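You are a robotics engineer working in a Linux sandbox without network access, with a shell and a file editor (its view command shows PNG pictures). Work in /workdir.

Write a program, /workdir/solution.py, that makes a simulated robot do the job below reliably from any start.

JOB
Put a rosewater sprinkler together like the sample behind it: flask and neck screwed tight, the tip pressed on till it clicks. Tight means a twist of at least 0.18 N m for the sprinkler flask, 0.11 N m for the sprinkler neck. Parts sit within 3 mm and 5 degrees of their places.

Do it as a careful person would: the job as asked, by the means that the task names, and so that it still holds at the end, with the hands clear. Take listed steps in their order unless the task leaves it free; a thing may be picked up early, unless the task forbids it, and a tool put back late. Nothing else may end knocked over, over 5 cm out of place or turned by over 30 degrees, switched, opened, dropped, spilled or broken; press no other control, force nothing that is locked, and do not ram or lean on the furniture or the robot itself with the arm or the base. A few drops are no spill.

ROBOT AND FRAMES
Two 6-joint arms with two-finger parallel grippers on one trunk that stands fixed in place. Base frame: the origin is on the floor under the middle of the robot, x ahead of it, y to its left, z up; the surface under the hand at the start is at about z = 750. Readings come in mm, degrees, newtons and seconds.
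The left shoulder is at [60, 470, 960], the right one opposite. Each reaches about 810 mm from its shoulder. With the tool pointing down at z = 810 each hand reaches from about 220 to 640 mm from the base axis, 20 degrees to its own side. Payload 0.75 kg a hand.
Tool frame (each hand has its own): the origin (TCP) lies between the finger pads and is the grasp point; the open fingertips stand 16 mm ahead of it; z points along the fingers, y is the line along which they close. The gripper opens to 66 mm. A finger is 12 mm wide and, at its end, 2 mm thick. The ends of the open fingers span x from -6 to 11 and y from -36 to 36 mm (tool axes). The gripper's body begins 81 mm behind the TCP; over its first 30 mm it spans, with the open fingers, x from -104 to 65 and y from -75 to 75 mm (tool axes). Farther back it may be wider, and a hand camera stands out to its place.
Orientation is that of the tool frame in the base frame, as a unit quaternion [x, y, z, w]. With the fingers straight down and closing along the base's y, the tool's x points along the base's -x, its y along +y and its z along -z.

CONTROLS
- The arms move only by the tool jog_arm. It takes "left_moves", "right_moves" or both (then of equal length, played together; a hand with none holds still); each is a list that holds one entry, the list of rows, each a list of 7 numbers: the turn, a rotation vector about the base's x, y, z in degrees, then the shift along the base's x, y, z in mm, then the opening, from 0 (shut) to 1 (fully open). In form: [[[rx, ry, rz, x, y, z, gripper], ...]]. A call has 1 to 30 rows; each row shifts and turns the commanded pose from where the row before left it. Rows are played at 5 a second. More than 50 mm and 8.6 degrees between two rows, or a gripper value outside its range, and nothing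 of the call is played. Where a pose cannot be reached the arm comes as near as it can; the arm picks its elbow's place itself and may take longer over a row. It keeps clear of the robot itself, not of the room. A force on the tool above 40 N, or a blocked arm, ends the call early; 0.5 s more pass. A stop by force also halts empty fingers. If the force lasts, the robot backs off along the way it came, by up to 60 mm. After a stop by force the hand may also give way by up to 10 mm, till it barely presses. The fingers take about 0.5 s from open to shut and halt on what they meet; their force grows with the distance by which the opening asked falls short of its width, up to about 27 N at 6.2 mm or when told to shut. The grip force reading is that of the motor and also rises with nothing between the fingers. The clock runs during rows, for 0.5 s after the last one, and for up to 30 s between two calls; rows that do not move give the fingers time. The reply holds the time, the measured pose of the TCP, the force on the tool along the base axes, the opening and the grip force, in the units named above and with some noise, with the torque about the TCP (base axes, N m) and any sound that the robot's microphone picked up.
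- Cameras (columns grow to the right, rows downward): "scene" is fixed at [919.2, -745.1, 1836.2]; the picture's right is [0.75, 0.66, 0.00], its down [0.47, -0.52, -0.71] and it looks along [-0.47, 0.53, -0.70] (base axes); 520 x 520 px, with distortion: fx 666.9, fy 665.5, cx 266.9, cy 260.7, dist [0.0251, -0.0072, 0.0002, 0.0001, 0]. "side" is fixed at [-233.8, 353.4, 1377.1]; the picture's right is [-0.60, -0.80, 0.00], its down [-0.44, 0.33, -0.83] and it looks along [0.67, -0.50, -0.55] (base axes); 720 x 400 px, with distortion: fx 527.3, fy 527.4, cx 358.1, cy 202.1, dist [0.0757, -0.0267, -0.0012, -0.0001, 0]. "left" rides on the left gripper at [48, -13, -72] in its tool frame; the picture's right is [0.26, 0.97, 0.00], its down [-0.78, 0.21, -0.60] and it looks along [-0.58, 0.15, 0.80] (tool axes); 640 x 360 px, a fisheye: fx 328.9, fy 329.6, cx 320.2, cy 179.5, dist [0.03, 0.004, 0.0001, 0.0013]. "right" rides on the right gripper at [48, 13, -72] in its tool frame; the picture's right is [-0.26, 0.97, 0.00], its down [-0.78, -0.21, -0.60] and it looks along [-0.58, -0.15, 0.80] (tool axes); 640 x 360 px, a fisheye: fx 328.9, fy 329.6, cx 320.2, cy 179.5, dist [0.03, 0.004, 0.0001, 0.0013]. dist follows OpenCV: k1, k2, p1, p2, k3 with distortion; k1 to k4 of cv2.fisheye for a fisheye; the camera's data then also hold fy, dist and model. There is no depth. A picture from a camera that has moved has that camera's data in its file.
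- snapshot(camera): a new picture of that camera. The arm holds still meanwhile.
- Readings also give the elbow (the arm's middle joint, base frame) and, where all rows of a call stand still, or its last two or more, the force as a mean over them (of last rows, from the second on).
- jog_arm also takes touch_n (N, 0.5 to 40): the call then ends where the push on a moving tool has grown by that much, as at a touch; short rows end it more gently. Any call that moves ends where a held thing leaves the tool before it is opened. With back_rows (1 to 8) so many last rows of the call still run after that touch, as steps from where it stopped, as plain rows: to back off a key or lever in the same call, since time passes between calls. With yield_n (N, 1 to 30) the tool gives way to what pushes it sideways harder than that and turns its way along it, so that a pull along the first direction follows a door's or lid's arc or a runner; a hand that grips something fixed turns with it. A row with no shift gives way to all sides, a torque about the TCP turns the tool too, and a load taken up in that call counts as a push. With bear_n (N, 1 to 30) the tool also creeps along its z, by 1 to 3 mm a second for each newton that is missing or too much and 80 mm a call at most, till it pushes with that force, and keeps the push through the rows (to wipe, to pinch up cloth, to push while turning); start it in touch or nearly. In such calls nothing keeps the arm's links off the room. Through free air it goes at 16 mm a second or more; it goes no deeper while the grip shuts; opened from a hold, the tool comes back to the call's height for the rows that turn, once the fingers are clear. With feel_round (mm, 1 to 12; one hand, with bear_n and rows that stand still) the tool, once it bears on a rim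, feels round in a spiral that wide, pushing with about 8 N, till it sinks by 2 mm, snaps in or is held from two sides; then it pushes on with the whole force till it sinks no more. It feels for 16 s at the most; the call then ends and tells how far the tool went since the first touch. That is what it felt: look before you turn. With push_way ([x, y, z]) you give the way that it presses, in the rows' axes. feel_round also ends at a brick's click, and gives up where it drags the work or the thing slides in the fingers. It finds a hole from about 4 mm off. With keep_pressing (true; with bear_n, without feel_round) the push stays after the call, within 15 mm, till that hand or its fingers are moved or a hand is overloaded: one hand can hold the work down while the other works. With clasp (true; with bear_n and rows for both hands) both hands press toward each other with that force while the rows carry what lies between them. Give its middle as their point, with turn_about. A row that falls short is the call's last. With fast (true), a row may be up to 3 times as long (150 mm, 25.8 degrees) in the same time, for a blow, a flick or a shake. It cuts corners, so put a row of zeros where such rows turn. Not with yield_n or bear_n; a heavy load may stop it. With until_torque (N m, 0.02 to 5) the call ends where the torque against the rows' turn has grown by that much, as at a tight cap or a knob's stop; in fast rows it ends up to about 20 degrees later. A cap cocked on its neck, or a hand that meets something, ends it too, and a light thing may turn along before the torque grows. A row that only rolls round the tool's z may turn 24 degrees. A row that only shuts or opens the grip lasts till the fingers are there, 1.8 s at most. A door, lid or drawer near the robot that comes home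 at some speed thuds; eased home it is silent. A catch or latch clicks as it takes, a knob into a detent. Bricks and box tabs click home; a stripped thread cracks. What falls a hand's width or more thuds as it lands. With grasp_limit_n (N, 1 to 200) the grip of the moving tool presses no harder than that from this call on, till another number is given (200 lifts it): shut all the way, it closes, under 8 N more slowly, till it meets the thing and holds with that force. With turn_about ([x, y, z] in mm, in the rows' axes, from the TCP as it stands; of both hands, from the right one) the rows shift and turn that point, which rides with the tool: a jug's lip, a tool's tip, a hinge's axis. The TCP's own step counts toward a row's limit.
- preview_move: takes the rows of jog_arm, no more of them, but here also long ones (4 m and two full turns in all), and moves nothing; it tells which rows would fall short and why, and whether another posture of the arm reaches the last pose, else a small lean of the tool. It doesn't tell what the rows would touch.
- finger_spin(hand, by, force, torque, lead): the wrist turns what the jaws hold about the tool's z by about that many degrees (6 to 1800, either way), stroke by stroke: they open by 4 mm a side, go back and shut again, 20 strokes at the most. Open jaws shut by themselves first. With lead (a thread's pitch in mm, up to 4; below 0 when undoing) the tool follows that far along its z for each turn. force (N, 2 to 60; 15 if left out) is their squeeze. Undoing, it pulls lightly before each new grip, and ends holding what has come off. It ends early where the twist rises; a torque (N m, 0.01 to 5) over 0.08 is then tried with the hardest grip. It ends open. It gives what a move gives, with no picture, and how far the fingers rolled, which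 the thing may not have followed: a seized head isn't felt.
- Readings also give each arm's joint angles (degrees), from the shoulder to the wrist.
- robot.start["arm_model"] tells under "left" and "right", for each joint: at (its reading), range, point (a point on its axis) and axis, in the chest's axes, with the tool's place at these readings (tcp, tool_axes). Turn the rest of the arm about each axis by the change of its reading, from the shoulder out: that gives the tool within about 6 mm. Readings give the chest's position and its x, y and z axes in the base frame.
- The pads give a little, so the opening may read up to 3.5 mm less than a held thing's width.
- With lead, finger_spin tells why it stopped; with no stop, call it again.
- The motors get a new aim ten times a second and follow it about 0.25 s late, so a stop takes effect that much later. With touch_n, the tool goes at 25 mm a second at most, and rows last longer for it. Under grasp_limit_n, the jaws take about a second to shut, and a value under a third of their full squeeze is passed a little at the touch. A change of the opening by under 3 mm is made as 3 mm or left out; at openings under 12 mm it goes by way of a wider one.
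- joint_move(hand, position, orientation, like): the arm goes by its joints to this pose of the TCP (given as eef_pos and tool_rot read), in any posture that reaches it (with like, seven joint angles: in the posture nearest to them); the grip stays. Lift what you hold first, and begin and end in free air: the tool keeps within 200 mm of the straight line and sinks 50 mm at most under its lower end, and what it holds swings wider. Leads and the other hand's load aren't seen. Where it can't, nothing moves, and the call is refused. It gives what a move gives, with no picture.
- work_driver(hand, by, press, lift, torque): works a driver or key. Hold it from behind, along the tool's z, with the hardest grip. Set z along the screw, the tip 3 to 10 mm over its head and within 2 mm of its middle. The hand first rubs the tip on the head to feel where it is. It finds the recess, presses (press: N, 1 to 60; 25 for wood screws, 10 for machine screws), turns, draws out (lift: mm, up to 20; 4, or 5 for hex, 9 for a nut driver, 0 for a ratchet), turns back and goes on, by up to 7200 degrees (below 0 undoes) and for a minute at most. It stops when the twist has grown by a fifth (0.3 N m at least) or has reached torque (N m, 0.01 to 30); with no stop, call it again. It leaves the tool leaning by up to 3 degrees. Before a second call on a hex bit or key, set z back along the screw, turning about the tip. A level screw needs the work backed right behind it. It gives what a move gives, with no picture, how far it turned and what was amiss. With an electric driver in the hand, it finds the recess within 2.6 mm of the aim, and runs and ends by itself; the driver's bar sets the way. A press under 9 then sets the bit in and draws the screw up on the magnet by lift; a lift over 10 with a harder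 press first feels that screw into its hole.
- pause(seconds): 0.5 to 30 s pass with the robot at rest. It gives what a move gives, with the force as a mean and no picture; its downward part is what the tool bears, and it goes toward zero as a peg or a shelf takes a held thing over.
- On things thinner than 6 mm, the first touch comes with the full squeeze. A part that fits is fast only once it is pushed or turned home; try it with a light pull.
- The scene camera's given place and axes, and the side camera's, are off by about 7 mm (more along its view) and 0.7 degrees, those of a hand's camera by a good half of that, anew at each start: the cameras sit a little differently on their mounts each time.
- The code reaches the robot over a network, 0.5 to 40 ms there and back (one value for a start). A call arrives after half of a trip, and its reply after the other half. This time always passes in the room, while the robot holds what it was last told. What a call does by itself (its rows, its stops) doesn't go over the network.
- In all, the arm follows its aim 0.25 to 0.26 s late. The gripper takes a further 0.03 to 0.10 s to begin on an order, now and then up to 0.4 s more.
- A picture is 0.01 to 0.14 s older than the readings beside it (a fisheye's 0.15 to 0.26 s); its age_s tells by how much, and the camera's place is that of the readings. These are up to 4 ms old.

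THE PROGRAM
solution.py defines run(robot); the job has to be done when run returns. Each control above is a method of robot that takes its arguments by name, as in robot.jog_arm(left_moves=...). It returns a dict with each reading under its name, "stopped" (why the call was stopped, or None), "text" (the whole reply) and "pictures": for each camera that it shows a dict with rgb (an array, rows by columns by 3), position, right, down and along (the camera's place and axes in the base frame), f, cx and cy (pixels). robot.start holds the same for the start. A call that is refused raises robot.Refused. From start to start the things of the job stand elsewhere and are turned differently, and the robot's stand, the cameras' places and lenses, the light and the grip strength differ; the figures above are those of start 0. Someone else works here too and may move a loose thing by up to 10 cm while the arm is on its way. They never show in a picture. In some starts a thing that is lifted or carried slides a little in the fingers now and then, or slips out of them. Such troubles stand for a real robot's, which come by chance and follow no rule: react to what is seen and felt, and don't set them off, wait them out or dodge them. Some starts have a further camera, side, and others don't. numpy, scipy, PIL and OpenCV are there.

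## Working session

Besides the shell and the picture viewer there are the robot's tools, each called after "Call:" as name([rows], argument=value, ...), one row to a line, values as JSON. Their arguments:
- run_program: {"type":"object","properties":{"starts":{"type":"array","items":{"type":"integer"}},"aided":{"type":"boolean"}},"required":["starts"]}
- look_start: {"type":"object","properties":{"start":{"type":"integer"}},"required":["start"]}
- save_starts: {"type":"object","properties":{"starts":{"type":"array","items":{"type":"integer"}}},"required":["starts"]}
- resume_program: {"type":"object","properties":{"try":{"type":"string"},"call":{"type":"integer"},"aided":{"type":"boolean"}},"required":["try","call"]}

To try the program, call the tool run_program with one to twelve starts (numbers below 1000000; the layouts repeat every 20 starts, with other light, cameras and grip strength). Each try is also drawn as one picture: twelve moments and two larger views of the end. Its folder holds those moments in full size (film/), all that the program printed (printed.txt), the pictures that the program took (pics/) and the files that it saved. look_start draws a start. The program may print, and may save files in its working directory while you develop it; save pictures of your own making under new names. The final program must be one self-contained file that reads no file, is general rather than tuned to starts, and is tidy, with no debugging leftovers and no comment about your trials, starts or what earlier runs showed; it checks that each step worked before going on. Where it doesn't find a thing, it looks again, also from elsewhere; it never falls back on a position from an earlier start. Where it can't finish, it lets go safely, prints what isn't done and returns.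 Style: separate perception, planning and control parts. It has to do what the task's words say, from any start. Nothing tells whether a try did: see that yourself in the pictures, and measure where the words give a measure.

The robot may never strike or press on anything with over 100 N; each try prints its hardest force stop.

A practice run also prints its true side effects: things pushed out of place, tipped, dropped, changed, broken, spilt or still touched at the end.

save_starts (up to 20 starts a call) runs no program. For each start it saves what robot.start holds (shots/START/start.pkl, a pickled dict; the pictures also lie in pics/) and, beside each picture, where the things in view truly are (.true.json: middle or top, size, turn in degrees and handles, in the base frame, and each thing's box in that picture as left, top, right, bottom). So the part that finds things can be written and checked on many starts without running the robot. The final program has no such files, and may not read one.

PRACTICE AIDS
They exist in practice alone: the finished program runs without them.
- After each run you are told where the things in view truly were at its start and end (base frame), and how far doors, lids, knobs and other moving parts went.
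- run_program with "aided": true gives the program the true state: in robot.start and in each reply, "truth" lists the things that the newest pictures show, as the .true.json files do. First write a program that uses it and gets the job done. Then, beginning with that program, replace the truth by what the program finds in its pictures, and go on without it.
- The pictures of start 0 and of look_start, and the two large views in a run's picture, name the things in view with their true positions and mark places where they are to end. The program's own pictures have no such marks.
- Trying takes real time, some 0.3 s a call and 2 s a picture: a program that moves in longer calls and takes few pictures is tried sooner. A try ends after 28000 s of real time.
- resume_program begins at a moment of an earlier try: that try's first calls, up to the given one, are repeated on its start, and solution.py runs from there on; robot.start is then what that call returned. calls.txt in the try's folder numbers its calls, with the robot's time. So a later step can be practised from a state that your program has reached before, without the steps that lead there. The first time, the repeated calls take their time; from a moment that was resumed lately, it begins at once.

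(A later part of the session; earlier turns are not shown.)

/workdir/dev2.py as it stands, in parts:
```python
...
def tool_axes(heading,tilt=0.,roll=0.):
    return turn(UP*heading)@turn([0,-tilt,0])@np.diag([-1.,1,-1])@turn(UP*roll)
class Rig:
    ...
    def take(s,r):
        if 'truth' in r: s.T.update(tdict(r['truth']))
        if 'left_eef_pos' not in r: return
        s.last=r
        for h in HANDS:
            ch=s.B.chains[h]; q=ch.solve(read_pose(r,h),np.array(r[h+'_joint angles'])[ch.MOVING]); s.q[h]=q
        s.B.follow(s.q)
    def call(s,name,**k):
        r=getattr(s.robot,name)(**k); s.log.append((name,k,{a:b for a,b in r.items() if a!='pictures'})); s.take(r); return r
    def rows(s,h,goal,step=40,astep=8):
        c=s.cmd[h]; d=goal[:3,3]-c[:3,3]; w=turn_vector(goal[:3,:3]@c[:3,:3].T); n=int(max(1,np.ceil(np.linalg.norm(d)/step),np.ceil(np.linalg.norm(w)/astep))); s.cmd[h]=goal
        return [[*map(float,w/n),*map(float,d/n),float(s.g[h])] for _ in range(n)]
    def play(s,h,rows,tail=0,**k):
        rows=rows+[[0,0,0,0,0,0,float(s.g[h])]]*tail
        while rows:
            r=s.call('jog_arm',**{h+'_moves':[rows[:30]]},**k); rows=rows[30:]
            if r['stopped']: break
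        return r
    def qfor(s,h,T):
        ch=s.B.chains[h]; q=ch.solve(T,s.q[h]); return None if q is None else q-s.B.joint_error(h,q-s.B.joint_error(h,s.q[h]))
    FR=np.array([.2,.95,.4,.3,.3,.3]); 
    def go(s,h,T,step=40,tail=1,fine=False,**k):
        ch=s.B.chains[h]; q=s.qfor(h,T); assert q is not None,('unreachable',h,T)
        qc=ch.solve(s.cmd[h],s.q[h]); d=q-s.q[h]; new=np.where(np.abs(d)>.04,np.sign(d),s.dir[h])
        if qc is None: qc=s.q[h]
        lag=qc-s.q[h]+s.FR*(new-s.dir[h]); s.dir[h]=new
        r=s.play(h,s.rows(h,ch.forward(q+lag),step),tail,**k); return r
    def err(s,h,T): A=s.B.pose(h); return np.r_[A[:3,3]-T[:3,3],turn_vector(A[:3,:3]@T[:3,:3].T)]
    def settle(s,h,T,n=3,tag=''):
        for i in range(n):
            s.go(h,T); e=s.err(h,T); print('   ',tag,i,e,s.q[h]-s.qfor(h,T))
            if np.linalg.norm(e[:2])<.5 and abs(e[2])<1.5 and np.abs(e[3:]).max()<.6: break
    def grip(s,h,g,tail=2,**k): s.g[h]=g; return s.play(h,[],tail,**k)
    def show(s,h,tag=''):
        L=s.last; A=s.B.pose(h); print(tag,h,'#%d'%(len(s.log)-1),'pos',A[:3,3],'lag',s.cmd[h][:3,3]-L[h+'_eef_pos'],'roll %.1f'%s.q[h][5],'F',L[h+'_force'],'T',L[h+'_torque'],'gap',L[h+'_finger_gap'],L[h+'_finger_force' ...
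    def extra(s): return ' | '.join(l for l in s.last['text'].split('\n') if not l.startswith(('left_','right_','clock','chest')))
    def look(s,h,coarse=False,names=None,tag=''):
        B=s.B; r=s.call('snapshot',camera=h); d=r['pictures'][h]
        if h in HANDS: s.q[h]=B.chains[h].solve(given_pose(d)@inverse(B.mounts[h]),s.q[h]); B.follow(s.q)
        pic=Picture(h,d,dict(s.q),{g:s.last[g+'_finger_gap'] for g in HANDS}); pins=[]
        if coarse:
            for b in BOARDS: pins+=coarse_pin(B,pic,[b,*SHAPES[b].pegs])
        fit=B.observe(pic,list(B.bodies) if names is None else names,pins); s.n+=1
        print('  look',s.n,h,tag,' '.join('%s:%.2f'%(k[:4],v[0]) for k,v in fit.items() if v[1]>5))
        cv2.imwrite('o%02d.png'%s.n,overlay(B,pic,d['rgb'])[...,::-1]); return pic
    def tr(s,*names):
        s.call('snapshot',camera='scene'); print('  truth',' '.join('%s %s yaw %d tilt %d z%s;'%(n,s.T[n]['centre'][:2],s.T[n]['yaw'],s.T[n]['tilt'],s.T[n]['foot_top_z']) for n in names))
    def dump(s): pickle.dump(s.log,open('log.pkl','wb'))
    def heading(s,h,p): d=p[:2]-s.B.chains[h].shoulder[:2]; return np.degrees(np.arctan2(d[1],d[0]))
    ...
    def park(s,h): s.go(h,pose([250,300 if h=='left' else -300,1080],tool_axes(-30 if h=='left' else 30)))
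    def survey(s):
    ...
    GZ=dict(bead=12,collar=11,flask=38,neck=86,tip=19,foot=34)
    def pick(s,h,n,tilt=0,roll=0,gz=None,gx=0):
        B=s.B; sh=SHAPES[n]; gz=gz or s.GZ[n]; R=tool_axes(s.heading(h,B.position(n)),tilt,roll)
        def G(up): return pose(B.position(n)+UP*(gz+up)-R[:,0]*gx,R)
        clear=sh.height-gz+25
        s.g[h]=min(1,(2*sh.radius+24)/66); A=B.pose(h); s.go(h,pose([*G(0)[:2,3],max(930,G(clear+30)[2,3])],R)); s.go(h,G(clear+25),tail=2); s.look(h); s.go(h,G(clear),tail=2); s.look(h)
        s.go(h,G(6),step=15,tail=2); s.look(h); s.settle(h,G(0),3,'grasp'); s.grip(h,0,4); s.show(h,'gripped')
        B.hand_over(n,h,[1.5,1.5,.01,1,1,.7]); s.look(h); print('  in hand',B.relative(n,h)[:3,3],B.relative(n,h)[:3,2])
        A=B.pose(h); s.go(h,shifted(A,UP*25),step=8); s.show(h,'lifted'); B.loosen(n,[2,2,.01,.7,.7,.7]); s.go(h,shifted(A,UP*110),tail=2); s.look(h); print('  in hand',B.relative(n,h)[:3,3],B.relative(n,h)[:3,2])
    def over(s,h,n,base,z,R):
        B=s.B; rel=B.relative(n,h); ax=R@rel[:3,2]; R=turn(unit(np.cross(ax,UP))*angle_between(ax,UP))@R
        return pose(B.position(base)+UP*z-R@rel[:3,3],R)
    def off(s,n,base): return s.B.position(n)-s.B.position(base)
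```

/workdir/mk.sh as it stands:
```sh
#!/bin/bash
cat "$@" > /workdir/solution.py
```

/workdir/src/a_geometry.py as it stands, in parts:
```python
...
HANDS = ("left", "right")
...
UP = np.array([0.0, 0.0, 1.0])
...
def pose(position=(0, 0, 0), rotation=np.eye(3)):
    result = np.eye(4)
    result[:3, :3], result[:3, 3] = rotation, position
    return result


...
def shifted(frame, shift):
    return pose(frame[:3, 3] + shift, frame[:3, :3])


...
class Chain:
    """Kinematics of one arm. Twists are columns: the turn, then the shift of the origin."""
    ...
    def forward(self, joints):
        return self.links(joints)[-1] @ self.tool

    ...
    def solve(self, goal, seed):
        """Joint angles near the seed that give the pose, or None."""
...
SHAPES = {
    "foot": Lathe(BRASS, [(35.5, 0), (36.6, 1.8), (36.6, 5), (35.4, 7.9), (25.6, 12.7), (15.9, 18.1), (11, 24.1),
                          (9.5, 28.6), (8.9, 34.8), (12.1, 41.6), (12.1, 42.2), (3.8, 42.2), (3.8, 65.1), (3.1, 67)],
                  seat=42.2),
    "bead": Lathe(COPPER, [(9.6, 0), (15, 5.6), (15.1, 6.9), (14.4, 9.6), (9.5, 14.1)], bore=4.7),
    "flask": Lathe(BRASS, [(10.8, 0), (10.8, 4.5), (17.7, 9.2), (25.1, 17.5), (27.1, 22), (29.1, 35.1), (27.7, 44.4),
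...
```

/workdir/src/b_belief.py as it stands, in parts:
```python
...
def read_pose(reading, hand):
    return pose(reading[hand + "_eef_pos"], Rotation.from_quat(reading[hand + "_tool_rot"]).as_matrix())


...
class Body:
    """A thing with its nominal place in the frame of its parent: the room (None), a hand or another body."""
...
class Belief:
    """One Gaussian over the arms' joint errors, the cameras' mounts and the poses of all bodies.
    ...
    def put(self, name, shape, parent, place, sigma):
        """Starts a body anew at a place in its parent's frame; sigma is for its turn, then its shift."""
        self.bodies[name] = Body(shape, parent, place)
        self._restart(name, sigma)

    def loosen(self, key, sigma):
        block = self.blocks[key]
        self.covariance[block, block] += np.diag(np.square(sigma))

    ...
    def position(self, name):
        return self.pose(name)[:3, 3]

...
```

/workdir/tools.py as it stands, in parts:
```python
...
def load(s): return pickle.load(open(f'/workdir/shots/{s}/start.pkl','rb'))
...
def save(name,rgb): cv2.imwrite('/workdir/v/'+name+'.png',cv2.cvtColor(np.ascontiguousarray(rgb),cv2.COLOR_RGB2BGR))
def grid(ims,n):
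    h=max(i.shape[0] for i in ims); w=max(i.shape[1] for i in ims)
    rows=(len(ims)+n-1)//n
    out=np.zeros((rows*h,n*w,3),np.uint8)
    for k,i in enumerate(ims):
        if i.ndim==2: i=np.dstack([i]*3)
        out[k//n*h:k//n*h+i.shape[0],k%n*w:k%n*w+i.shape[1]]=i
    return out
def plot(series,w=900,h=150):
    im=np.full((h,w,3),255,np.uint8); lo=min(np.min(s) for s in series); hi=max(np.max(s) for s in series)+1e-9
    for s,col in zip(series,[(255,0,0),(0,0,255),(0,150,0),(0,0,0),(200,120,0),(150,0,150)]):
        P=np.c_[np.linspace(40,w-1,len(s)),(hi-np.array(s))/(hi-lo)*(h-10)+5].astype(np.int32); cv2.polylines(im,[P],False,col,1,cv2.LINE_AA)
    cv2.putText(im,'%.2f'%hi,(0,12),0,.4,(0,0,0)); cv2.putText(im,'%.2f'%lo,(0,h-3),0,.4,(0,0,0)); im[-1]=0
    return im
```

View /workdir/v/a.png

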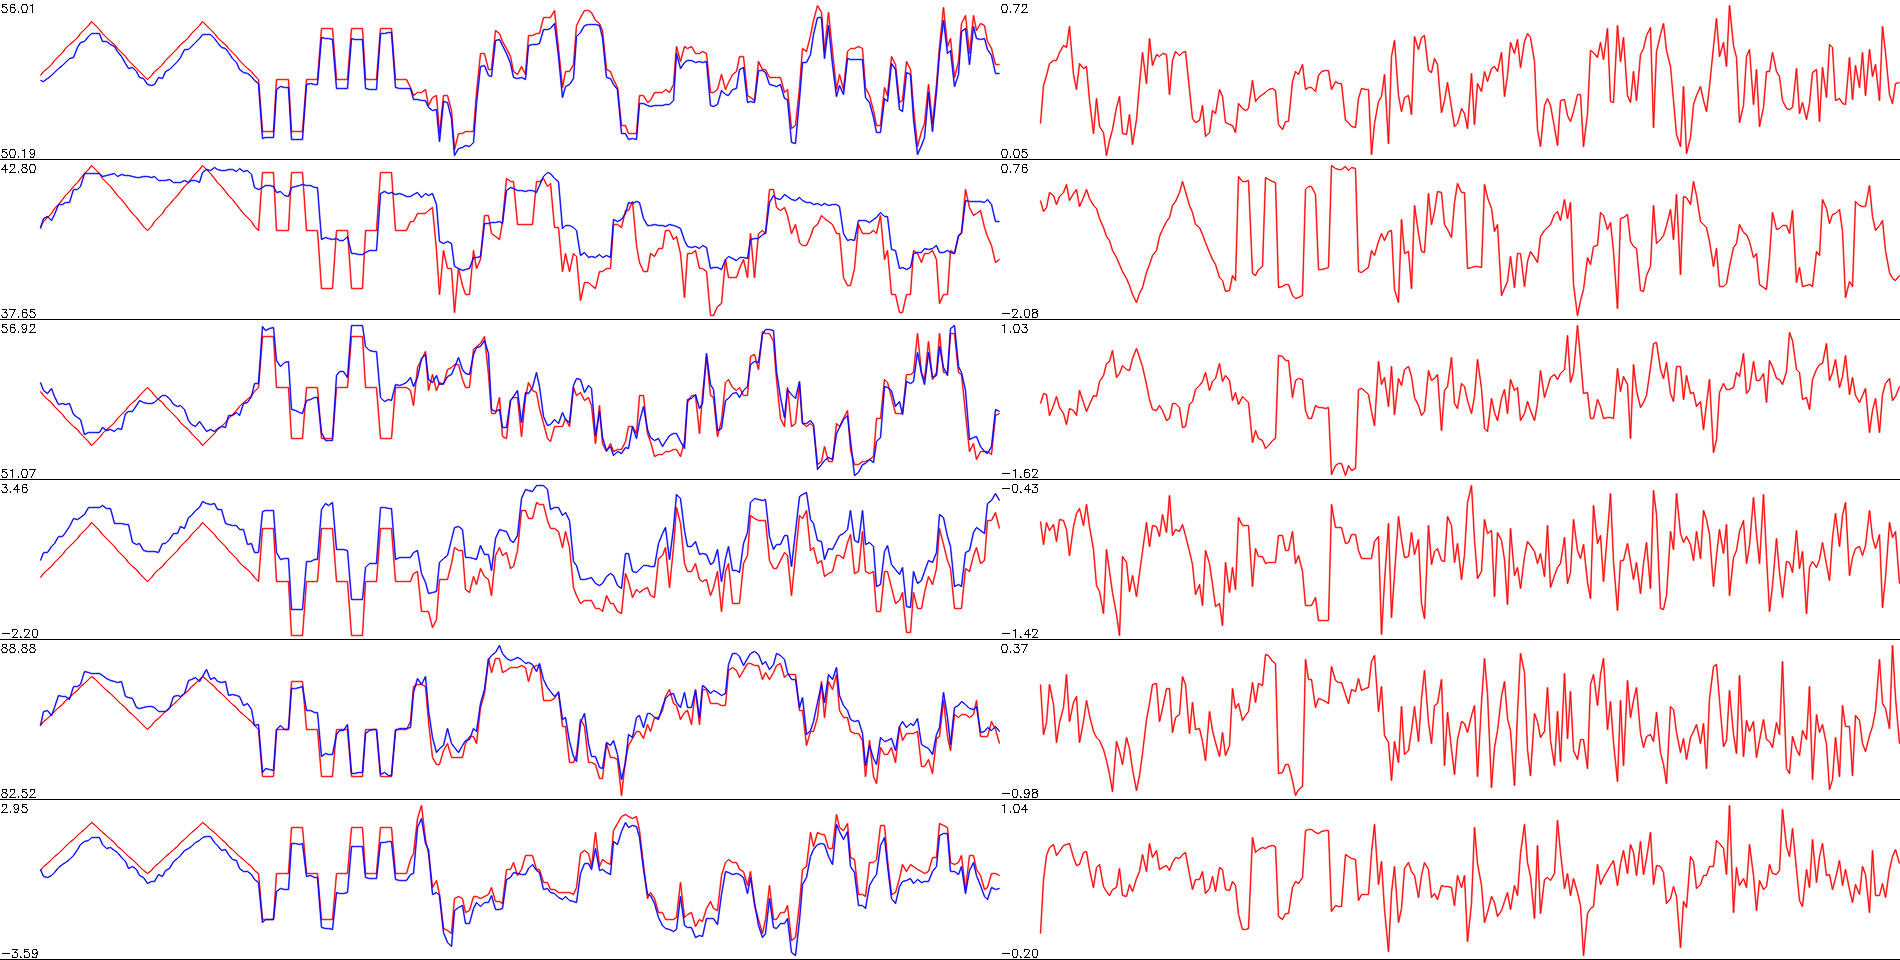

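```bash
cd /workdir && cat > e7.py <<'E'
def run(robot):
    s=Rig(robot); rng=np.random.default_rng(1); out=[]
    s.park('right'); h='left'; ch=s.B.chains[h]
    s.go(h,pose([380,40,930],tool_axes(-53)),tail=2); c0=ch.solve(s.cmd[h],s.q[h]); c=c0.copy()
    for i in range(300):
        d=rng.choice([0,.15,.4,.8,1.5],6)*rng.choice([-1,1],6)*[1,1.6,1,1,1,1]
        d=np.where(np.abs(c+d-c0)>3,-d,d); c=c+d; mode=i//100; G=ch.forward(c); row=np.array(s.rows(h,G,99,99)[0])
        w=[[.25]*4,[.4,.3,.2,.1],[.3,.25,.2,.12,.07,.04,.02]][mode]
        r=s.play(h,[[*map(float,row[:6]*k),1.] for k in w],0); out.append(np.r_[r['clock'],c,s.q[h],np.array(r[h+'_joint angles'])[ch.MOVING]])
    np.save('id.npy',out); print(r[h+'_tool_rot'],r[h+'_eef_pos'])
E
./mk.sh src/a_geometry.py src/b_belief.py devtruth.py dev2.py e7.py
```

```text
(no output)
```

Call:
run_program(starts=[0])

```text
start 0: the program ran to its end; ended at 469 s after 302 calls; force stops 0; side effects: none; picture: runs/008_start0/film.png
truly, at the start (base frame, mm): sprinkler foot middle [413.0, 57.0, 783.0], turned 80.0 degrees; copper bead middle [344.0, -173.0, 777.0], turned 89.0 degrees; green petal collar middle [376.0, 181.0, 775.0], turned 82.0 degrees; sprinkler flask middle [388.0, 270.0, 808.0], turned 82.0 degrees; sprinkler neck middle [343.0, -233.0, 811.0], turned 89.0 degrees; pierced sprinkler tip middle [344.0, -113.0, 776.0], turned 89.0 degrees; long peg board middle [344.0, -173.0, 764.0], turned -91.0 degrees; sample sign middle [511.0, 54.0, 769.0], turned -65.0 degrees; water jug middle [400.0, -400.0, 855.0], turned -70.0 degrees; small peg board middle [382.0, 226.0, 764.0], turned -98.0 degrees; sample sprinkler middle [674.0, 107.0, 879.0], turned 65.0 degrees
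truly, at the end (base frame, mm): sprinkler foot middle [413.0, 57.0, 783.0], turned 80.0 degrees; copper bead middle [344.0, -173.0, 777.0], turned 89.0 degrees; green petal collar middle [376.0, 181.0, 775.0], turned 82.0 degrees; sprinkler flask middle [388.0, 270.0, 808.0], turned 82.0 degrees; sprinkler neck middle [343.0, -233.0, 811.0], turned 89.0 degrees; pierced sprinkler tip middle [344.0, -113.0, 776.0], turned 89.0 degrees; sample sign middle [511.0, 54.0, 769.0], turned -65.0 degrees; small peg board middle [382.0, 226.0, 764.0], turned -98.0 degrees; long peg board middle [344.0, -173.0, 764.0], turned -91.0 degrees; sample sprinkler middle [674.0, 107.0, 879.0], turned 65.0 degrees; water jug middle [400.0, -400.0, 855.0], turned -70.0 degrees; white paper wrapper middle [721.0, 222.0, 751.0], its own corners [[725.0, 197.0, 750.0], [744.0, 233.0, 750.0], [717.0, 247.0, 750.0], [699.0, 212.0, 750.0]], 100% lying open; red and green broom middle [765.0, -71.0, 774.0], turned 16.0 degrees
[0.44, 0.898, 0.002, 0.014] [391.3, 40.2, 923.2]
```

```bash
cd /workdir; cat runs/008_start0/printed.txt; python3 - <<'E'
from tools import *
from scipy.optimize import least_squares
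np.set_printoptions(precision=2,suppress=True,linewidth=200)
def fit(c,q):
    o=[]
    for j in range(6):
        f=lambda x:np.clip(q[:-1,j],c[1:,j]-x[0]-x[1],c[1:,j]-x[0]+x[1])-q[1:,j]
        r=least_squares(f,[np.mean(c[:,j]-q[:,j]),.1]); o.append([*r.x,r.fun.std()])
    print(np.array(o).T)
D=np.load('/workdir/runs/007_start0/id.npy'); fit(D[:60,1:7],D[:60,7:13]); fit(D[100:,1:7],D[100:,7:13])
D=np.load('/workdir/runs/008_start0/id.npy')
for m in range(3): print('mode',m); E=D[m*100:m*100+100]; fit(E[:,1:7],E[:,7:13])
print((D[:,7:13]-D[:,13:]).std(0),(D[:,7:13]-D[:,13:]).mean(0))
E=D[200:]; ims=[]
for j in range(6):
    im=np.full((300,300,3),255,np.uint8); x=E[1:,1+j]-E[:-1,7+j]; y=np.diff(E[:,7+j]); cv2.line(im,(0,150),(300,150),(0,0,0)); cv2.line(im,(150,0),(150,300),(0,0,0))
    for a,b in zip(x,y): cv2.circle(im,(int(150+a*50),int(150-b*50)),1,(255,0,0),-1)
    ims.append(im)
save('a',grid(ims,6))
E
```

```text
[0.44, 0.898, 0.002, 0.014] [391.3, 40.2, 923.2]
[[ 0.33 -0.72 -0.09 -0.91 -0.38  0.51]
 [ 0.14  0.91  0.38  0.21  0.2   0.11]
 [ 0.07  0.1   0.17  0.11  0.18  0.07]]
[[ 0.37 -0.73 -0.08 -0.87 -0.34  0.43]
 [ 0.12  0.9   0.34  0.16  0.2   0.17]
 [ 0.09  0.11  0.28  0.13  0.23  0.16]]
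mode 0
[[ 0.33 -0.64 -0.41 -0.84 -0.12  0.44]
 [ 0.17  0.92  0.27  0.19  0.18  0.18]
 [ 0.09  0.18  0.31  0.14  0.26  0.18]]
mode 1
[[ 0.25 -0.68 -0.64 -0.83  0.07  0.4 ]
 [ 0.21  0.96  0.17  0.16  0.18  0.19]
 [ 0.07  0.15  0.29  0.13  0.27  0.16]]
mode 2
[[ 0.24 -0.46 -0.72 -0.84  0.11  0.42]
 [ 0.18  0.86  0.15  0.14  0.14  0.14]
 [ 0.07  0.16  0.29  0.13  0.26  0.14]]
[0.04 0.06 0.1  0.05 0.08 0.06] [ 0.01  0.03 -0.07  0.    0.04 -0.02]
```

View /workdir/v/a.png

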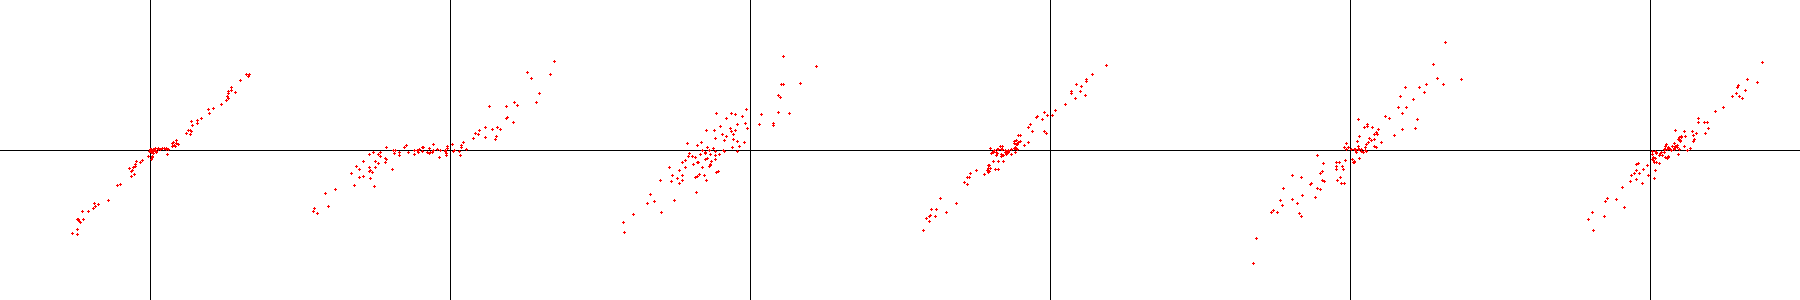

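```bash
cd /workdir && python3 - <<'E'
from tools import *
np.set_printoptions(precision=2,suppress=True,linewidth=200)
D=np.load('/workdir/runs/008_start0/id.npy'); c=D[:,1:7]; q=D[:,7:13]; lag=c-q; dq=np.diff(q,axis=0); dc=np.diff(c,axis=0); lag0=lag[:-1]; lag=lag[1:]
print(np.corrcoef(lag.T))
for j in (2,4):
    for name,X in (('own',np.c_[np.tanh(dq[:,j]/.1)]),('own+t',np.c_[np.tanh(dq[:,j]/.1),np.arange(len(dq))/300]),('dirs',np.c_[np.tanh(dq/.1),np.arange(len(dq))/300]),('dc',np.c_[np.tanh(dq[:,j]/.1),dc,np.arange(len(dq))/300]),('prev',np.c_[np.tanh(dq[:,j]/.1),lag0]),('c',np.c_[np.tanh(dq[:,j]/.1),c[1:]-c.mean(0)])):
        X=np.c_[X,np.ones(len(X))]; w=np.linalg.lstsq(X,lag[:,j],rcond=None)[0]; print(j,name,w,(lag[:,j]-X@w).std().round(3))
save('a',np.vstack([plot([lag[:,2],-lag[:,4]],w=1800,h=200),plot([lag[:,2]+lag[:,4]],w=1800,h=200),plot([lag[:,1]],w=1800,h=200)]))
E
```

```text
[[ 1.    0.02  0.05 -0.14 -0.09  0.02]
 [ 0.02  1.   -0.36  0.05  0.37 -0.02]
 [ 0.05 -0.36  1.    0.   -0.67  0.02]
 [-0.14  0.05  0.    1.    0.02 -0.3 ]
 [-0.09  0.37 -0.67  0.02  1.    0.04]
 [ 0.02 -0.02  0.02 -0.3   0.04  1.  ]]
2 own [ 0.05 -0.6 ] 0.364
2 own+t [ 0.05 -0.52 -0.34] 0.332
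2 dirs [-0.02 -0.04  0.05  0.01  0.02  0.   -0.52 -0.34] 0.329
2 dc [-0.05 -0.01 -0.05  0.19  0.02 -0.06  0.02 -0.52 -0.34] 0.298
2 prev [ 0.01  0.01  0.04  0.39  0.02 -0.11  0.1  -0.37] 0.328
2 c [ 0.04 -0.07 -0.05  0.04  0.01  0.03 -0.04 -0.6 ] 0.325
4 own [0.06 0.02] 0.317
4 own+t [ 0.06  0.42 -0.19] 0.292
4 dirs [ 0.01  0.05  0.15 -0.01  0.09  0.01  0.44 -0.19] 0.258
4 dc [-0.07  0.01  0.05  0.07 -0.01  0.25 -0.    0.44 -0.2 ] 0.231
4 prev [ 0.02 -0.08 -0.02 -0.21 -0.02  0.14  0.05 -0.14] 0.298
4 c [0.06 0.04 0.03 0.01 0.02 0.01 0.07 0.02] 0.29
```

View /workdir/v/a.png

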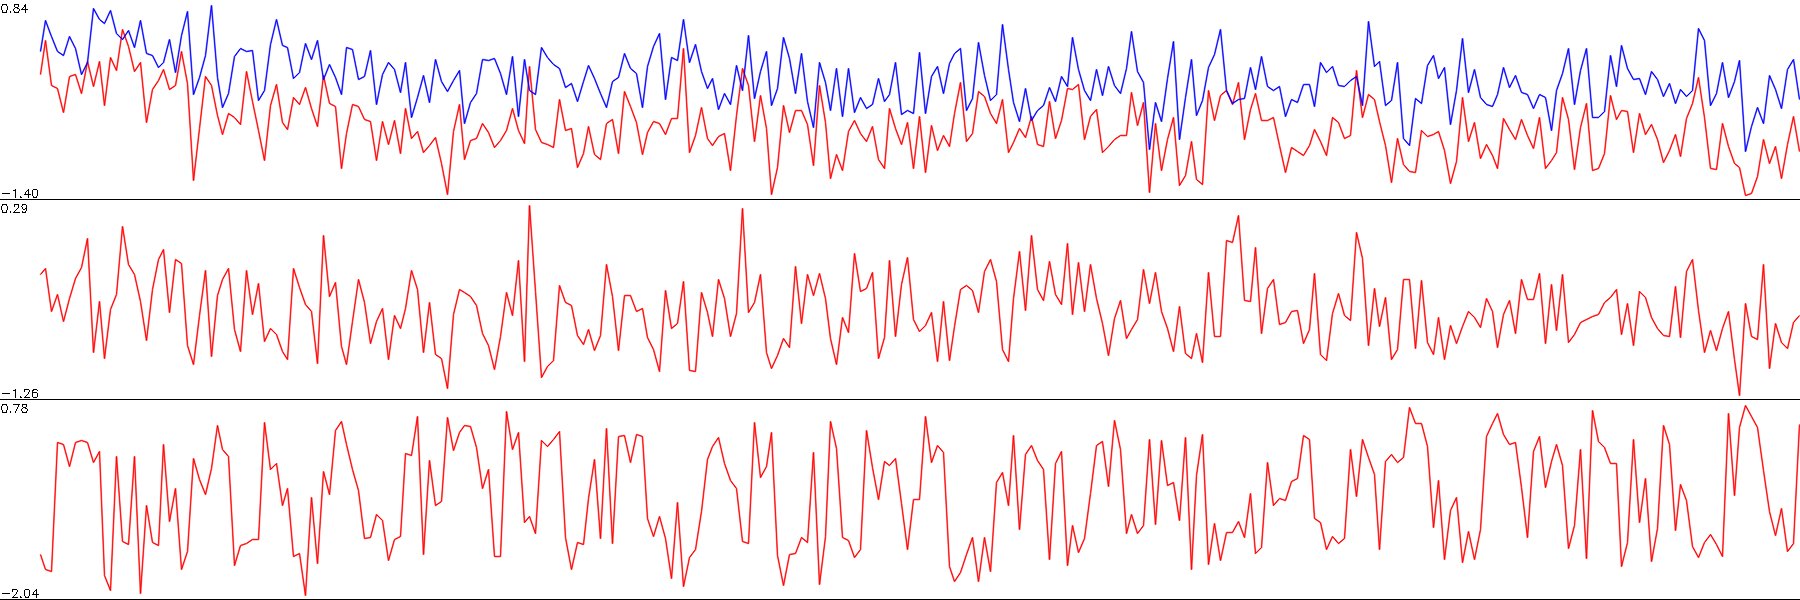

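```bash
cd /workdir && python3 - <<'E'
s=open('dev2.py').read()
a=s.index("    FR=np.array"); b=s.index("    def err(")
s=s[:a]+'''    FR=np.array([.17,.9,.25,.16,.16,.15]); SAG=np.array([0,-.6,-.4,0,0,0])
    def go(s,h,T,step=40,tail=1,n=1,free=True,**k):
        ch=s.B.chains[h]; q=s.qfor(h,T); assert q is not None,('unreachable',h,T)
        q0=s.q[h]; e=q-q0; u=s.dir[h]; un=np.where(np.abs(e)>[.03,.08,.08,.08,.08,.1],s.FR*np.sign(e),np.clip(u,-s.FR,s.FR))
        s.cmd[h]=ch.forward(q0+u); G=ch.forward(q+un); step=min(step,np.linalg.norm(G[:3,3]-s.cmd[h][:3,3])/n+1e-3)
        r=s.play(h,s.rows(h,G,step),tail,**k); d=s.q[h]-q0; u=q+un-s.q[h]
        if 'now the measured one' in r['text']: u=-s.SAG
        elif free:
            g=1. if np.abs(e[:5]).max()>4 else .6; u=np.where(np.abs(d)>.15,u+g*(s.FR*np.sign(d)-u),np.clip(u,-s.FR-.1,s.FR+.1))
        s.dir[h]=u; return r
'''+s[b:]
s=s.replace("s.go(h,T); e=s.err(h,T); print('   ',tag,i,e,s.q[h]-s.qfor(h,T))","s.go(h,T,n=3,tail=0); e=s.err(h,T); print('   ',tag,i,e)")
s=s.replace("def pick(s,h,n,tilt=0,roll=0,gz=None,gx=0):","def pick(s,h,n,tilt=0,roll=0,gz=None,gx=0,heading=None):").replace("R=tool_axes(s.heading(h,B.position(n)),tilt,roll)\n        def G","R=tool_axes(s.heading(h,B.position(n)) if heading is None else heading,tilt,roll)\n        def G")
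s=s.replace("'lag',s.cmd[h][:3,3]-L[h+'_eef_pos'],","").replace("if not l.startswith(('left_','right_','clock','chest'))","if not l.startswith(('left_','right_','clock','chest','left joints','right joints','stops so'))")
open('dev2.py','w').write(s)
E
cat > e5.py <<'E'
def run(robot):
    s=Rig(robot); B=s.B
    try:
        s.survey(); h='right'; s.pick(h,'bead',tilt=25,heading=-55)
        R=tool_axes(s.heading(h,B.position('foot')),25); s.go(h,s.over(h,'bead','foot',130,R)); s.go(h,s.over(h,'bead','foot',90,R),tail=2); s.look(h)
        s.go(h,s.over(h,'bead','foot',76,R),tail=2); s.look(h); s.settle(h,s.over(h,'bead','foot',71,R),5,'over'); s.look(h); print(s.off('bead','foot'))
        for z in (68,65,62,55,46):
            s.go(h,s.over(h,'bead','foot',z,R),n=3,tail=0); print(z,s.off('bead','foot'))
        s.look(h); s.grip(h,.7,3); B.put('bead',SHAPES['bead'],'foot',pose([0,0,42.2]),[.3,.3,.01,.5,.5,.2]); B.loosen('foot',[0,0,0,1,1,0]); s.go(h,shifted(B.pose(h),UP*40),tail=2); s.look(h); s.go(h,shifted(B.pose(h),[-30,-50,60])); s.park(h); s.tr('bead','foot')
        h='left'; s.pick(h,'flask')
        R=tool_axes(s.heading(h,B.position('foot')),0,-90*0); s.go(h,s.over(h,'flask','foot',125,R),tail=2); s.look(h); s.go(h,s.over(h,'flask','foot',85,R),tail=2); s.look(h)
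        s.settle(h,s.over(h,'flask','foot',72,R),5,'over'); s.look(h); print(s.off('flask','foot')); s.show(h)
        s.go(h,s.over(h,'flask','foot',45,R),step=3,touch_n=5,free=False); s.show(h,'touch'); print(s.off('flask','foot'),s.extra()); s.tr('flask','foot')
    finally: s.dump(); pickle.dump((B.mean,B.covariance,B.blocks,B.priors,{n:(b.parent,b.place) for n,b in B.bodies.items()},B.mounts,{h:vars(c) for h,c in B.chains.items()},s.g),open('state.pkl','wb'))
E
./mk.sh src/a_geometry.py src/b_belief.py devtruth.py dev2.py e5.py
```

```text
(no output)
```

Call:
run_program(starts=[0], aided=true)

```text
start 0: the program ran to its end; ended at 100 s after 85 calls; force stops 0; side effects: sp bulb is still touched; picture: runs/009_start0/film.png
truly, at the start (base frame, mm): sprinkler foot middle [413.0, 57.0, 783.0], turned 80.0 degrees; copper bead middle [344.0, -173.0, 777.0], turned 89.0 degrees; green petal collar middle [376.0, 181.0, 775.0], turned 82.0 degrees; sprinkler flask middle [388.0, 270.0, 808.0], turned 82.0 degrees; sprinkler neck middle [343.0, -233.0, 811.0], turned 89.0 degrees; pierced sprinkler tip middle [344.0, -113.0, 776.0], turned 89.0 degrees; long peg board middle [344.0, -173.0, 764.0], turned -91.0 degrees; sample sign middle [511.0, 54.0, 769.0], turned -65.0 degrees; water jug middle [400.0, -400.0, 855.0], turned -70.0 degrees; small peg board middle [382.0, 226.0, 764.0], turned -98.0 degrees; sample sprinkler middle [674.0, 107.0, 879.0], turned 65.0 degrees
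truly, at the end (base frame, mm): sprinkler foot middle [413.0, 56.0, 783.0], turned 80.0 degrees; copper bead middle [413.0, 56.0, 799.0], turned -153.0 degrees; green petal collar middle [375.0, 182.0, 775.0], turned 83.0 degrees; sprinkler flask middle [413.0, 56.0, 862.0], turned 64.0 degrees; sprinkler neck middle [342.0, -235.0, 811.0], turned 89.0 degrees; pierced sprinkler tip middle [343.0, -115.0, 776.0], turned 89.0 degrees; sample sign middle [511.0, 54.0, 769.0], turned -65.0 degrees; small peg board middle [381.0, 226.0, 764.0], turned -97.0 degrees; long peg board middle [342.0, -175.0, 764.0], turned -91.0 degrees; sample sprinkler middle [674.0, 107.0, 879.0], turned 65.0 degrees; water jug middle [400.0, -400.0, 855.0], turned -70.0 degrees; white paper wrapper middle [721.0, 222.0, 751.0], its own corners [[725.0, 197.0, 750.0], [744.0, 233.0, 750.0], [717.0, 247.0, 750.0], [699.0, 212.0, 750.0]], 100% lying open; red and green broom middle [765.0, -71.0, 774.0], turned 16.0 degrees
2 [-1.18  0.14 -0.58 -0.07  0.34  0.  ]
    over 3 [ 1.55  0.04 -0.18 -0.08 -0.16 -0.09]
    over 4 [-0.06 -1.27 -2.82 -0.17  0.05 -0.2 ]
  look 16 right  smal:0.52 coll:0.22 bead:0.47 foot:0.35
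[-0.01 -1.36 67.53]
68 [-2.22 -0.5  67.81]
65 [ 1.17  0.94 68.72]
62 [ 2.22  1.25 67.09]
55 [ 0.42 -0.66 55.49]
46 [ 0.95  0.12 53.57]
  look 17 right  smal:0.53 coll:0.10 bead:0.03 foot:0.32
  look 18 right  smal:0.53 coll:0.19 bead:0.55 foot:0.38 fing:0.56
  truth bead [413.0, 56.0] yaw -153 tilt 0 z[792.0, 806.0]; foot [413.0, 56.0] yaw 80 tilt 0 z[750.0, 817.0];
  look 19 left  smal:0.55 coll:0.12 flas:0.28 foot:0.44 fing:0.65
  look 20 left  smal:0.56 coll:0.11 flas:0.31 fing:0.64
  look 21 left  smal:0.59 coll:0.07 flas:0.26 fing:0.59
    grasp 0 [-1.31 -0.53  1.37 -0.01 -0.05  0.01]
    grasp 1 [-1.53  0.18 -0.61  0.18  0.26  0.01]
    grasp 2 [-0.94  0.38 -1.11  0.18  0.27 -0.1 ]
gripped left #69 pos [385.71 271.66 798.93] roll 2.6 F [-0.6, -0.5, 4.5] T [0.06, 0.21, 0.04] gap 56.3 27.1 stop None
  look 22 left  smal:0.57 coll:0.05 flas:0.32 fing:0.60
  in hand [-0.87  0.02 36.41] [ 0.02 -0.   -1.  ]
lifted left #71 pos [385.16 272.47 824.81] roll 2.6 F [2.8, -1.0, -7.9] T [-0.01, 0.02, 0.01] gap 56.3 27.2 stop None
  look 23 left  smal:0.60 coll:0.11 flas:0.25 foot:0.23 fing:0.63
  in hand [-1.01 -0.02 36.35] [ 0.02 -0.   -1.  ]
  look 24 left  flas:0.26 long:0.44 bead:0.49 tip:0.40 foot:0.55 fing:0.64
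  look 25 left  flas:0.25 long:0.51 bead:0.52 tip:0.50 foot:0.51 fing:0.62
    over 0 [ 0.69 -0.24 -0.67  0.01 -0.17  0.02]
    over 1 [-0.62  0.17 -2.65  0.04  0.2  -0.34]
    over 2 [ 0.1  -0.93 -0.65 -0.15  0.03  0.02]
    over 3 [ 1.01 -0.13 -0.42  0.07 -0.32  0.02]
    over 4 [ 0.71 -0.02 -0.21 -0.05 -0.02  0.12]
  look 26 left  flas:0.21 long:0.42 foot:0.52 fing:0.60
[ 0.78 -0.47 71.06]
 left #83 pos [411.31  56.02 857.4 ] roll 2.1 F [8.7, -10.4, -4.3] T [0.01, -0.08, -0.02] gap 56.3 27.0 stop None
touch left #84 pos [410.55  56.91 852.93] roll 2.1 F [-3.1, 3.1, -2.8] T [-0.14, -0.13, -0.02] gap 56.3 26.8 stop stopped in row 6 (left hand): the force on the tool changed by as much as was asked; the commanded pose now lies on the row's line, as far along as the tool got
[ 0.1   0.27 66.59] stopped in row 6 (left hand): the force on the tool changed by as much as was asked; the commanded pose now lies on the row's line, as far along as the tool got
  truth flask [413.0, 56.0] yaw 64 tilt 1 z[816.0, 908.0]; foot [413.0, 56.0] yaw 80 tilt 0 z[750.0, 817.0];
```

```bash
cd /workdir && sed -n 11,48p runs/009_start0/printed.txt | cut -c1-200
```

```text
  look 9 right  long:0.55 neck:0.41 bead:0.60 fing:0.62
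  look 10 right  long:0.54 neck:0.45 bead:0.45 fing:0.59
  look 11 right  long:0.54 neck:0.42 bead:0.41 tip:0.21 fing:0.55
    grasp 0 [-0.35  0.68  0.99  0.18  0.02  0.07]
    grasp 1 [ 1.06  0.37 -0.01  0.27 -0.07  0.04]
    grasp 2 [ 0.44 -0.25 -0.37 -0.22 -0.14  0.25]
gripped right #31 pos [ 339.7  -173.03  781.55] roll 133.3 F [-0.5, -0.6, 0.7] T [0.1, -0.01, 0.09] gap 27.8 27.0 stop None
  look 12 right  long:0.50 neck:0.42 bead:0.44 tip:0.22
  in hand [5.19 0.17 9.75] [-0.42  0.   -0.91]
lifted right #33 pos [ 337.96 -174.08  804.33] roll 131.5 F [0.3, 0.2, -5.1] T [0.22, -0.05, 0.09] gap 27.8 26.9 stop None
  look 13 right  long:0.57 neck:0.41 bead:0.47
  in hand [6.11 0.46 8.98] [-0.37 -0.01 -0.93]
  look 14 right  smal:0.52 coll:0.16 bead:0.51 foot:0.34
  look 15 right  smal:0.47 coll:0.17 bead:0.49 foot:0.35
    over 0 [-1.37 -0.85 -2.58 -0.15  0.42  0.2 ]
    over 1 [ 0.2  -0.59 -1.92 -0.22 -0.26  0.12]
    over 2 [-1.18  0.14 -0.58 -0.07  0.34  0.  ]
    over 3 [ 1.55  0.04 -0.18 -0.08 -0.16 -0.09]
    over 4 [-0.06 -1.27 -2.82 -0.17  0.05 -0.2 ]
  look 16 right  smal:0.52 coll:0.22 bead:0.47 foot:0.35
[-0.01 -1.36 67.53]
68 [-2.22 -0.5  67.81]
65 [ 1.17  0.94 68.72]
62 [ 2.22  1.25 67.09]
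55 [ 0.42 -0.66 55.49]
46 [ 0.95  0.12 53.57]
  look 17 right  smal:0.53 coll:0.10 bead:0.03 foot:0.32
  look 18 right  smal:0.53 coll:0.19 bead:0.55 foot:0.38 fing:0.56
  truth bead [413.0, 56.0] yaw -153 tilt 0 z[792.0, 806.0]; foot [413.0, 56.0] yaw 80 tilt 0 z[750.0, 817.0];
  look 19 left  smal:0.55 coll:0.12 flas:0.28 foot:0.44 fing:0.65
  look 20 left  smal:0.56 coll:0.11 flas:0.31 fing:0.64
  look 21 left  smal:0.59 coll:0.07 flas:0.26 fing:0.59
    grasp 0 [-1.31 -0.53  1.37 -0.01 -0.05  0.01]
    grasp 1 [-1.53  0.18 -0.61  0.18  0.26  0.01]
    grasp 2 [-0.94  0.38 -1.11  0.18  0.27 -0.1 ]
gripped left #69 pos [385.71 271.66 798.93] roll 2.6 F [-0.6, -0.5, 4.5] T [0.06, 0.21, 0.04] gap 56.3 27.1 stop None
  look 22 left  smal:0.57 coll:0.05 flas:0.32 fing:0.60
  in hand [-0.87  0.02 36.41] [ 0.02 -0.   -1.  ]
```

```bash
cd /workdir && python3 - <<'E'
from tools import *
np.set_printoptions(precision=2,suppress=True,linewidth=200)
D=np.load('/workdir/runs/007_start0/id.npy'); c=D[:,1:7]; q=D[:,7:13]
for i in range(2,30): print(i,q[i]-q[i-1],D[i,13:16],D[i,16:])
D=np.load('/workdir/runs/008_start0/id.npy'); c=D[:,1:7]; q=D[:,13:]
print()
for i in range(200,216): print(i,c[i]-c[i-1],q[i]-q[i-1],c[i]-q[i])
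E
```

```text
2 [ 0.1   0.08 -0.13  0.    0.05 -0.05] [-6.   8.9 -1.3] [-0.06 -0.11 -0.04]
3 [ 0.1  -0.13  0.22  0.21 -0.19  0.08] [-0.7  2.6  0.7] [ 0.08 -0.07 -0.02]
4 [ 0.14  0.21 -0.33  0.11  0.33  0.13] [-0.6  0.3  2.1] [ 0.17  0.03 -0.04]
5 [ 0.15  0.33 -0.31  0.27  0.49  0.24] [-8.   9.6 -2. ] [-0.12 -0.19 -0.04]
6 [ 0.11 -0.01  0.04  0.   -0.03  0.11] [-4.1  6.   0.4] [ 0.06 -0.04 -0.03]
7 [ 0.12  0.07 -0.04  0.16  0.02  0.1 ] [-4.8  6.7  0.4] [ 0.05 -0.06 -0.02]
8 [ 0.16  0.    0.04  0.21 -0.15  0.14] [ 1.4 -1.1  1.8] [ 0.2   0.03 -0.01]
9 [ 0.05  0.45 -0.42  0.32  0.57  0.14] [-7.2  9.6 -1.6] [-0.12 -0.14 -0.03]
10 [ 0.37  0.02 -0.12 -0.04 -0.02  0.27] [-7.1  9.6 -1.3] [-0.13 -0.17 -0.03]
11 [ 0.22  0.07 -0.07  0.06  0.09  0.21] [-5.9  8.  -2.2] [-0.13 -0.18  0.02]
12 [ 0.03  0.48 -0.59  0.12  0.56  0.14] [-5.4  8.6 -1.7] [-0.06 -0.12 -0.02]
13 [ 0.17 -0.03  0.05  0.26 -0.04  0.05] [-1.2  0.4  1.8] [ 0.23  0.06 -0.06]
14 [ 0.14  0.01  0.02  0.01 -0.04  0.14] [-0.2  0.3  1.5] [ 0.21  0.06 -0.04]
15 [-0.    0.    0.01  0.   -0.02 -0.  ] [-6.2  8.8 -1. ] [-0.06 -0.1  -0.01]
16 [ 0.  0. -0. -0.  0.  0.] [-4.6  6.2 -0.8] [-0.05 -0.11  0.03]
17 [-0.31 -0.1   0.16  0.09 -0.1  -0.32] [-4.9  7.  -1.2] [-0.1  -0.16 -0.01]
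18 [-0.03  0.03 -0.11 -0.11 -0.12 -0.17] [-0.5 -0.1  1.8] [ 0.04  0.13 -0.02]
19 [-0.12  0.03  0.03 -0.   -0.07  0.03] [-0.2  0.7  0.8] [0.03 0.09 0.04]
20 [-0.05  0.02 -0.05 -0.57 -0.06 -0.11] [ 3.1 -4.6  2.1] [0.14 0.17 0.01]
21 [-0.22 -0.08  0.11 -0.01 -0.02 -0.11] [-2.5  2.8 -1.4] [-0.17 -0.05  0.02]
22 [-0.2   0.04 -0.04 -0.01  0.   -0.2 ] [ 1.7 -2.7  0.5] [0.   0.12 0.01]
23 [-0.25 -0.02  0.63 -0.01 -0.6  -0.17] [ 5.2 -7.7  0.5] [0.13 0.16 0.  ]
24 [-0.2  -0.01  0.08 -0.01 -0.06 -0.3 ] [  6.8 -10.6   0. ] [0.09 0.08 0.03]
25 [ 0.02 -0.02  0.   -0.67 -0.03  0.07] [ 5.1 -5.9  0.1] [-0.03  0.07 -0.04]
26 [-0.14 -0.03  0.21 -0.11 -0.39 -0.14] [  6.7 -11.5   1. ] [0.12 0.18 0.  ]
27 [-0.24 -0.02  0.18  0.04 -0.05 -0.25] [  8.6 -12.    0.5] [0.1  0.2  0.02]
28 [-0.01  0.04 -0.07 -0.26  0.03 -0.09] [ 4.6 -8.1 -0.8] [0.03 0.12 0.02]
29 [-0.26 -0.   -0.03 -0.01  0.04 -0.26] [ 6.3 -8.7 -0.8] [0.01 0.07 0.04]

200 [ 0.15  0.64 -0.8   0.    0.    0.  ] [ 0.1 -0.1 -0.3  0.2  0.  -0.1] [ 0.46 -0.81 -0.87 -0.95 -0.03  0.5 ]
201 [-0.4  -0.64 -0.15 -0.8  -0.4   1.5 ] [ 0.   0.  -0.5 -0.8 -0.1  1.4] [ 0.06 -1.45 -0.52 -0.95 -0.33  0.6 ]
202 [0.   0.24 0.8  0.   0.4  0.  ] [ 0.  -0.1  0.5  0.  -0.1  0.2] [ 0.06 -1.11 -0.22 -0.95  0.17  0.4 ]
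203 [ 1.5   0.    1.5   0.8   0.15 -0.15] [ 1.2  0.   1.6  0.6  0.  -0.1] [ 0.36 -1.11 -0.32 -0.75  0.32  0.35]
204 [-1.5   0.24  0.8   1.5   0.8   0.4 ] [-1.2  0.   0.8  1.5  0.7  0.3] [ 0.06 -0.87 -0.32 -0.75  0.42  0.45]
205 [-1.5  -0.64 -0.4   0.4  -0.4  -0.4 ] [-1.6 -0.3  0.1  0.5 -0.3 -0.5] [ 0.16 -1.21 -0.82 -0.85  0.32  0.55]
206 [ 0.8   0.64  0.4   0.8  -0.8   0.8 ] [ 0.6 -0.1  0.   0.5 -0.4  0.7] [ 0.36 -0.47 -0.42 -0.55 -0.08  0.65]
207 [ 0.8  -1.28  0.15  0.8   1.5  -1.5 ] [ 0.7 -0.4  0.   0.9  1.2 -1. ] [ 0.46 -1.35 -0.27 -0.65  0.22  0.15]
208 [ 1.5  0.  -0.8  0.  -1.5  1.5] [ 1.5  0.  -0.5  0.2 -1.1  1.1] [ 0.46 -1.35 -0.57 -0.85 -0.18  0.55]
209 [-0.8   1.28  0.   -1.5  -0.4  -0.4 ] [-0.3  0.   0.  -1.4 -0.7 -0.2] [-0.04 -0.07 -0.57 -0.95  0.12  0.35]
210 [-0.15 -0.64  0.    0.    0.4  -0.4 ] [-0.2  0.   0.   0.   0.3 -0.2] [ 0.01 -0.71 -0.57 -0.95  0.22  0.15]
211 [ 0.   0.  -0.4 -1.5  0.8 -0.4] [-0.2 -0.1 -0.1 -1.3  0.9 -0.7] [ 0.21 -0.61 -0.87 -1.15  0.12  0.45]
212 [-0.15  0.   -0.4   0.    0.4  -0.15] [-0.1  0.  -0.1  0.   0.1 -0.1] [ 0.16 -0.61 -1.17 -1.15  0.42  0.4 ]
213 [ 0.    0.24  0.    0.4   0.8  -0.15] [ 0.   0.  -0.3 -0.1  0.9  0. ] [ 0.16 -0.37 -0.87 -0.65  0.32  0.25]
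214 [0.   0.   0.   0.   0.   0.15] [ 0.   0.   0.   0.2  0.  -0.1] [ 0.16 -0.37 -0.87 -0.85  0.32  0.5 ]
215 [ 1.5   2.4  -0.4   0.8  -0.15 -0.4 ] [ 1.3  1.7 -0.3  0.6  0.  -0.1] [ 0.36  0.33 -0.97 -0.65  0.17  0.2 ]
```

```bash
cd /workdir && cat >> dev2.py <<'E'
    def keep(s): B=s.B; pickle.dump((B.mean,B.covariance,B.blocks,B.priors,{n:(b.parent,b.place) for n,b in B.bodies.items()},B.mounts,{h:vars(c) for h,c in B.chains.items()},s.g),open('state.pkl','wb')); s.dump()
def restore(robot,run):
    s=Rig.__new__(Rig); B=s.B=Belief.__new__(Belief); B.mean,B.covariance,B.blocks,B.priors,bod,B.mounts,chs,s.g=pickle.load(open('/workdir/runs/%s/state.pkl'%run,'rb'))
    B.bodies={n:Body(SHAPES[n],*v) for n,v in bod.items()}; B.chains={}
    for h in HANDS: B.chains[h]=Chain.__new__(Chain); vars(B.chains[h]).update(chs[h])
    s.robot=robot; s.last=robot.start; s.log=[('start',{},robot.start)]; s.T={}; s.q={}; s.n=0; s.cmd={}; s.dir={h:np.zeros(6) for h in HANDS}
    if 'left_eef_pos' not in robot.start: s.last=robot.pause(seconds=.5)
    B.joints={h:np.array(s.last[h+'_joint angles'])[Chain.MOVING] for h in HANDS}; s.take(s.last); return s
def roll(s,h,deg,n=None,dz=0,**k):
    n=n or int(np.ceil(abs(deg)/20)); z=read_pose(s.last,h)[:3,2]
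    return s.play(h,[[*map(float,z*deg/n),*map(float,z*dz/n),float(s.g[h])]]*n,0,**k)
E
cat > e8.py <<'E'
def run(robot):
    s=restore(robot,'009_start0'); B=s.B; h='left'
    try:
        s.grip(h,0,5,bear_n=6); s.show(h,'bear'); print(s.extra()); s.tr('flask','foot')
        for i in range(3):
            roll(s,h,50,5,bear_n=6); s.show(h,'roll'); print(s.extra()); s.tr('flask','foot')
        s.grip(h,1,3); s.tr('flask','foot'); s.look('side',names=[])
        for i in range(3):
            s.call('finger_spin',hand=h,by=360,force=15,torque=.25,lead=1.5); s.show(h,'spin'); print(s.extra()); s.tr('flask','foot')
    finally: s.keep()
E
sed -i "s/cv2.imwrite('o%02d.png'%s.n,overlay(B,pic,d\['rgb'\])\[...,::-1\])/cv2.imwrite('o%02d.png'%s.n,overlay(B,pic,d['rgb'])[...,::-1])/" dev2.py; ./mk.sh src/a_geometry.py src/b_belief.py devtruth.py dev2.py e8.py; tail -2 runs/009_start0/calls.txt
```

```text
84 99.7 s jog_arm
85 99.7 s snapshot
```

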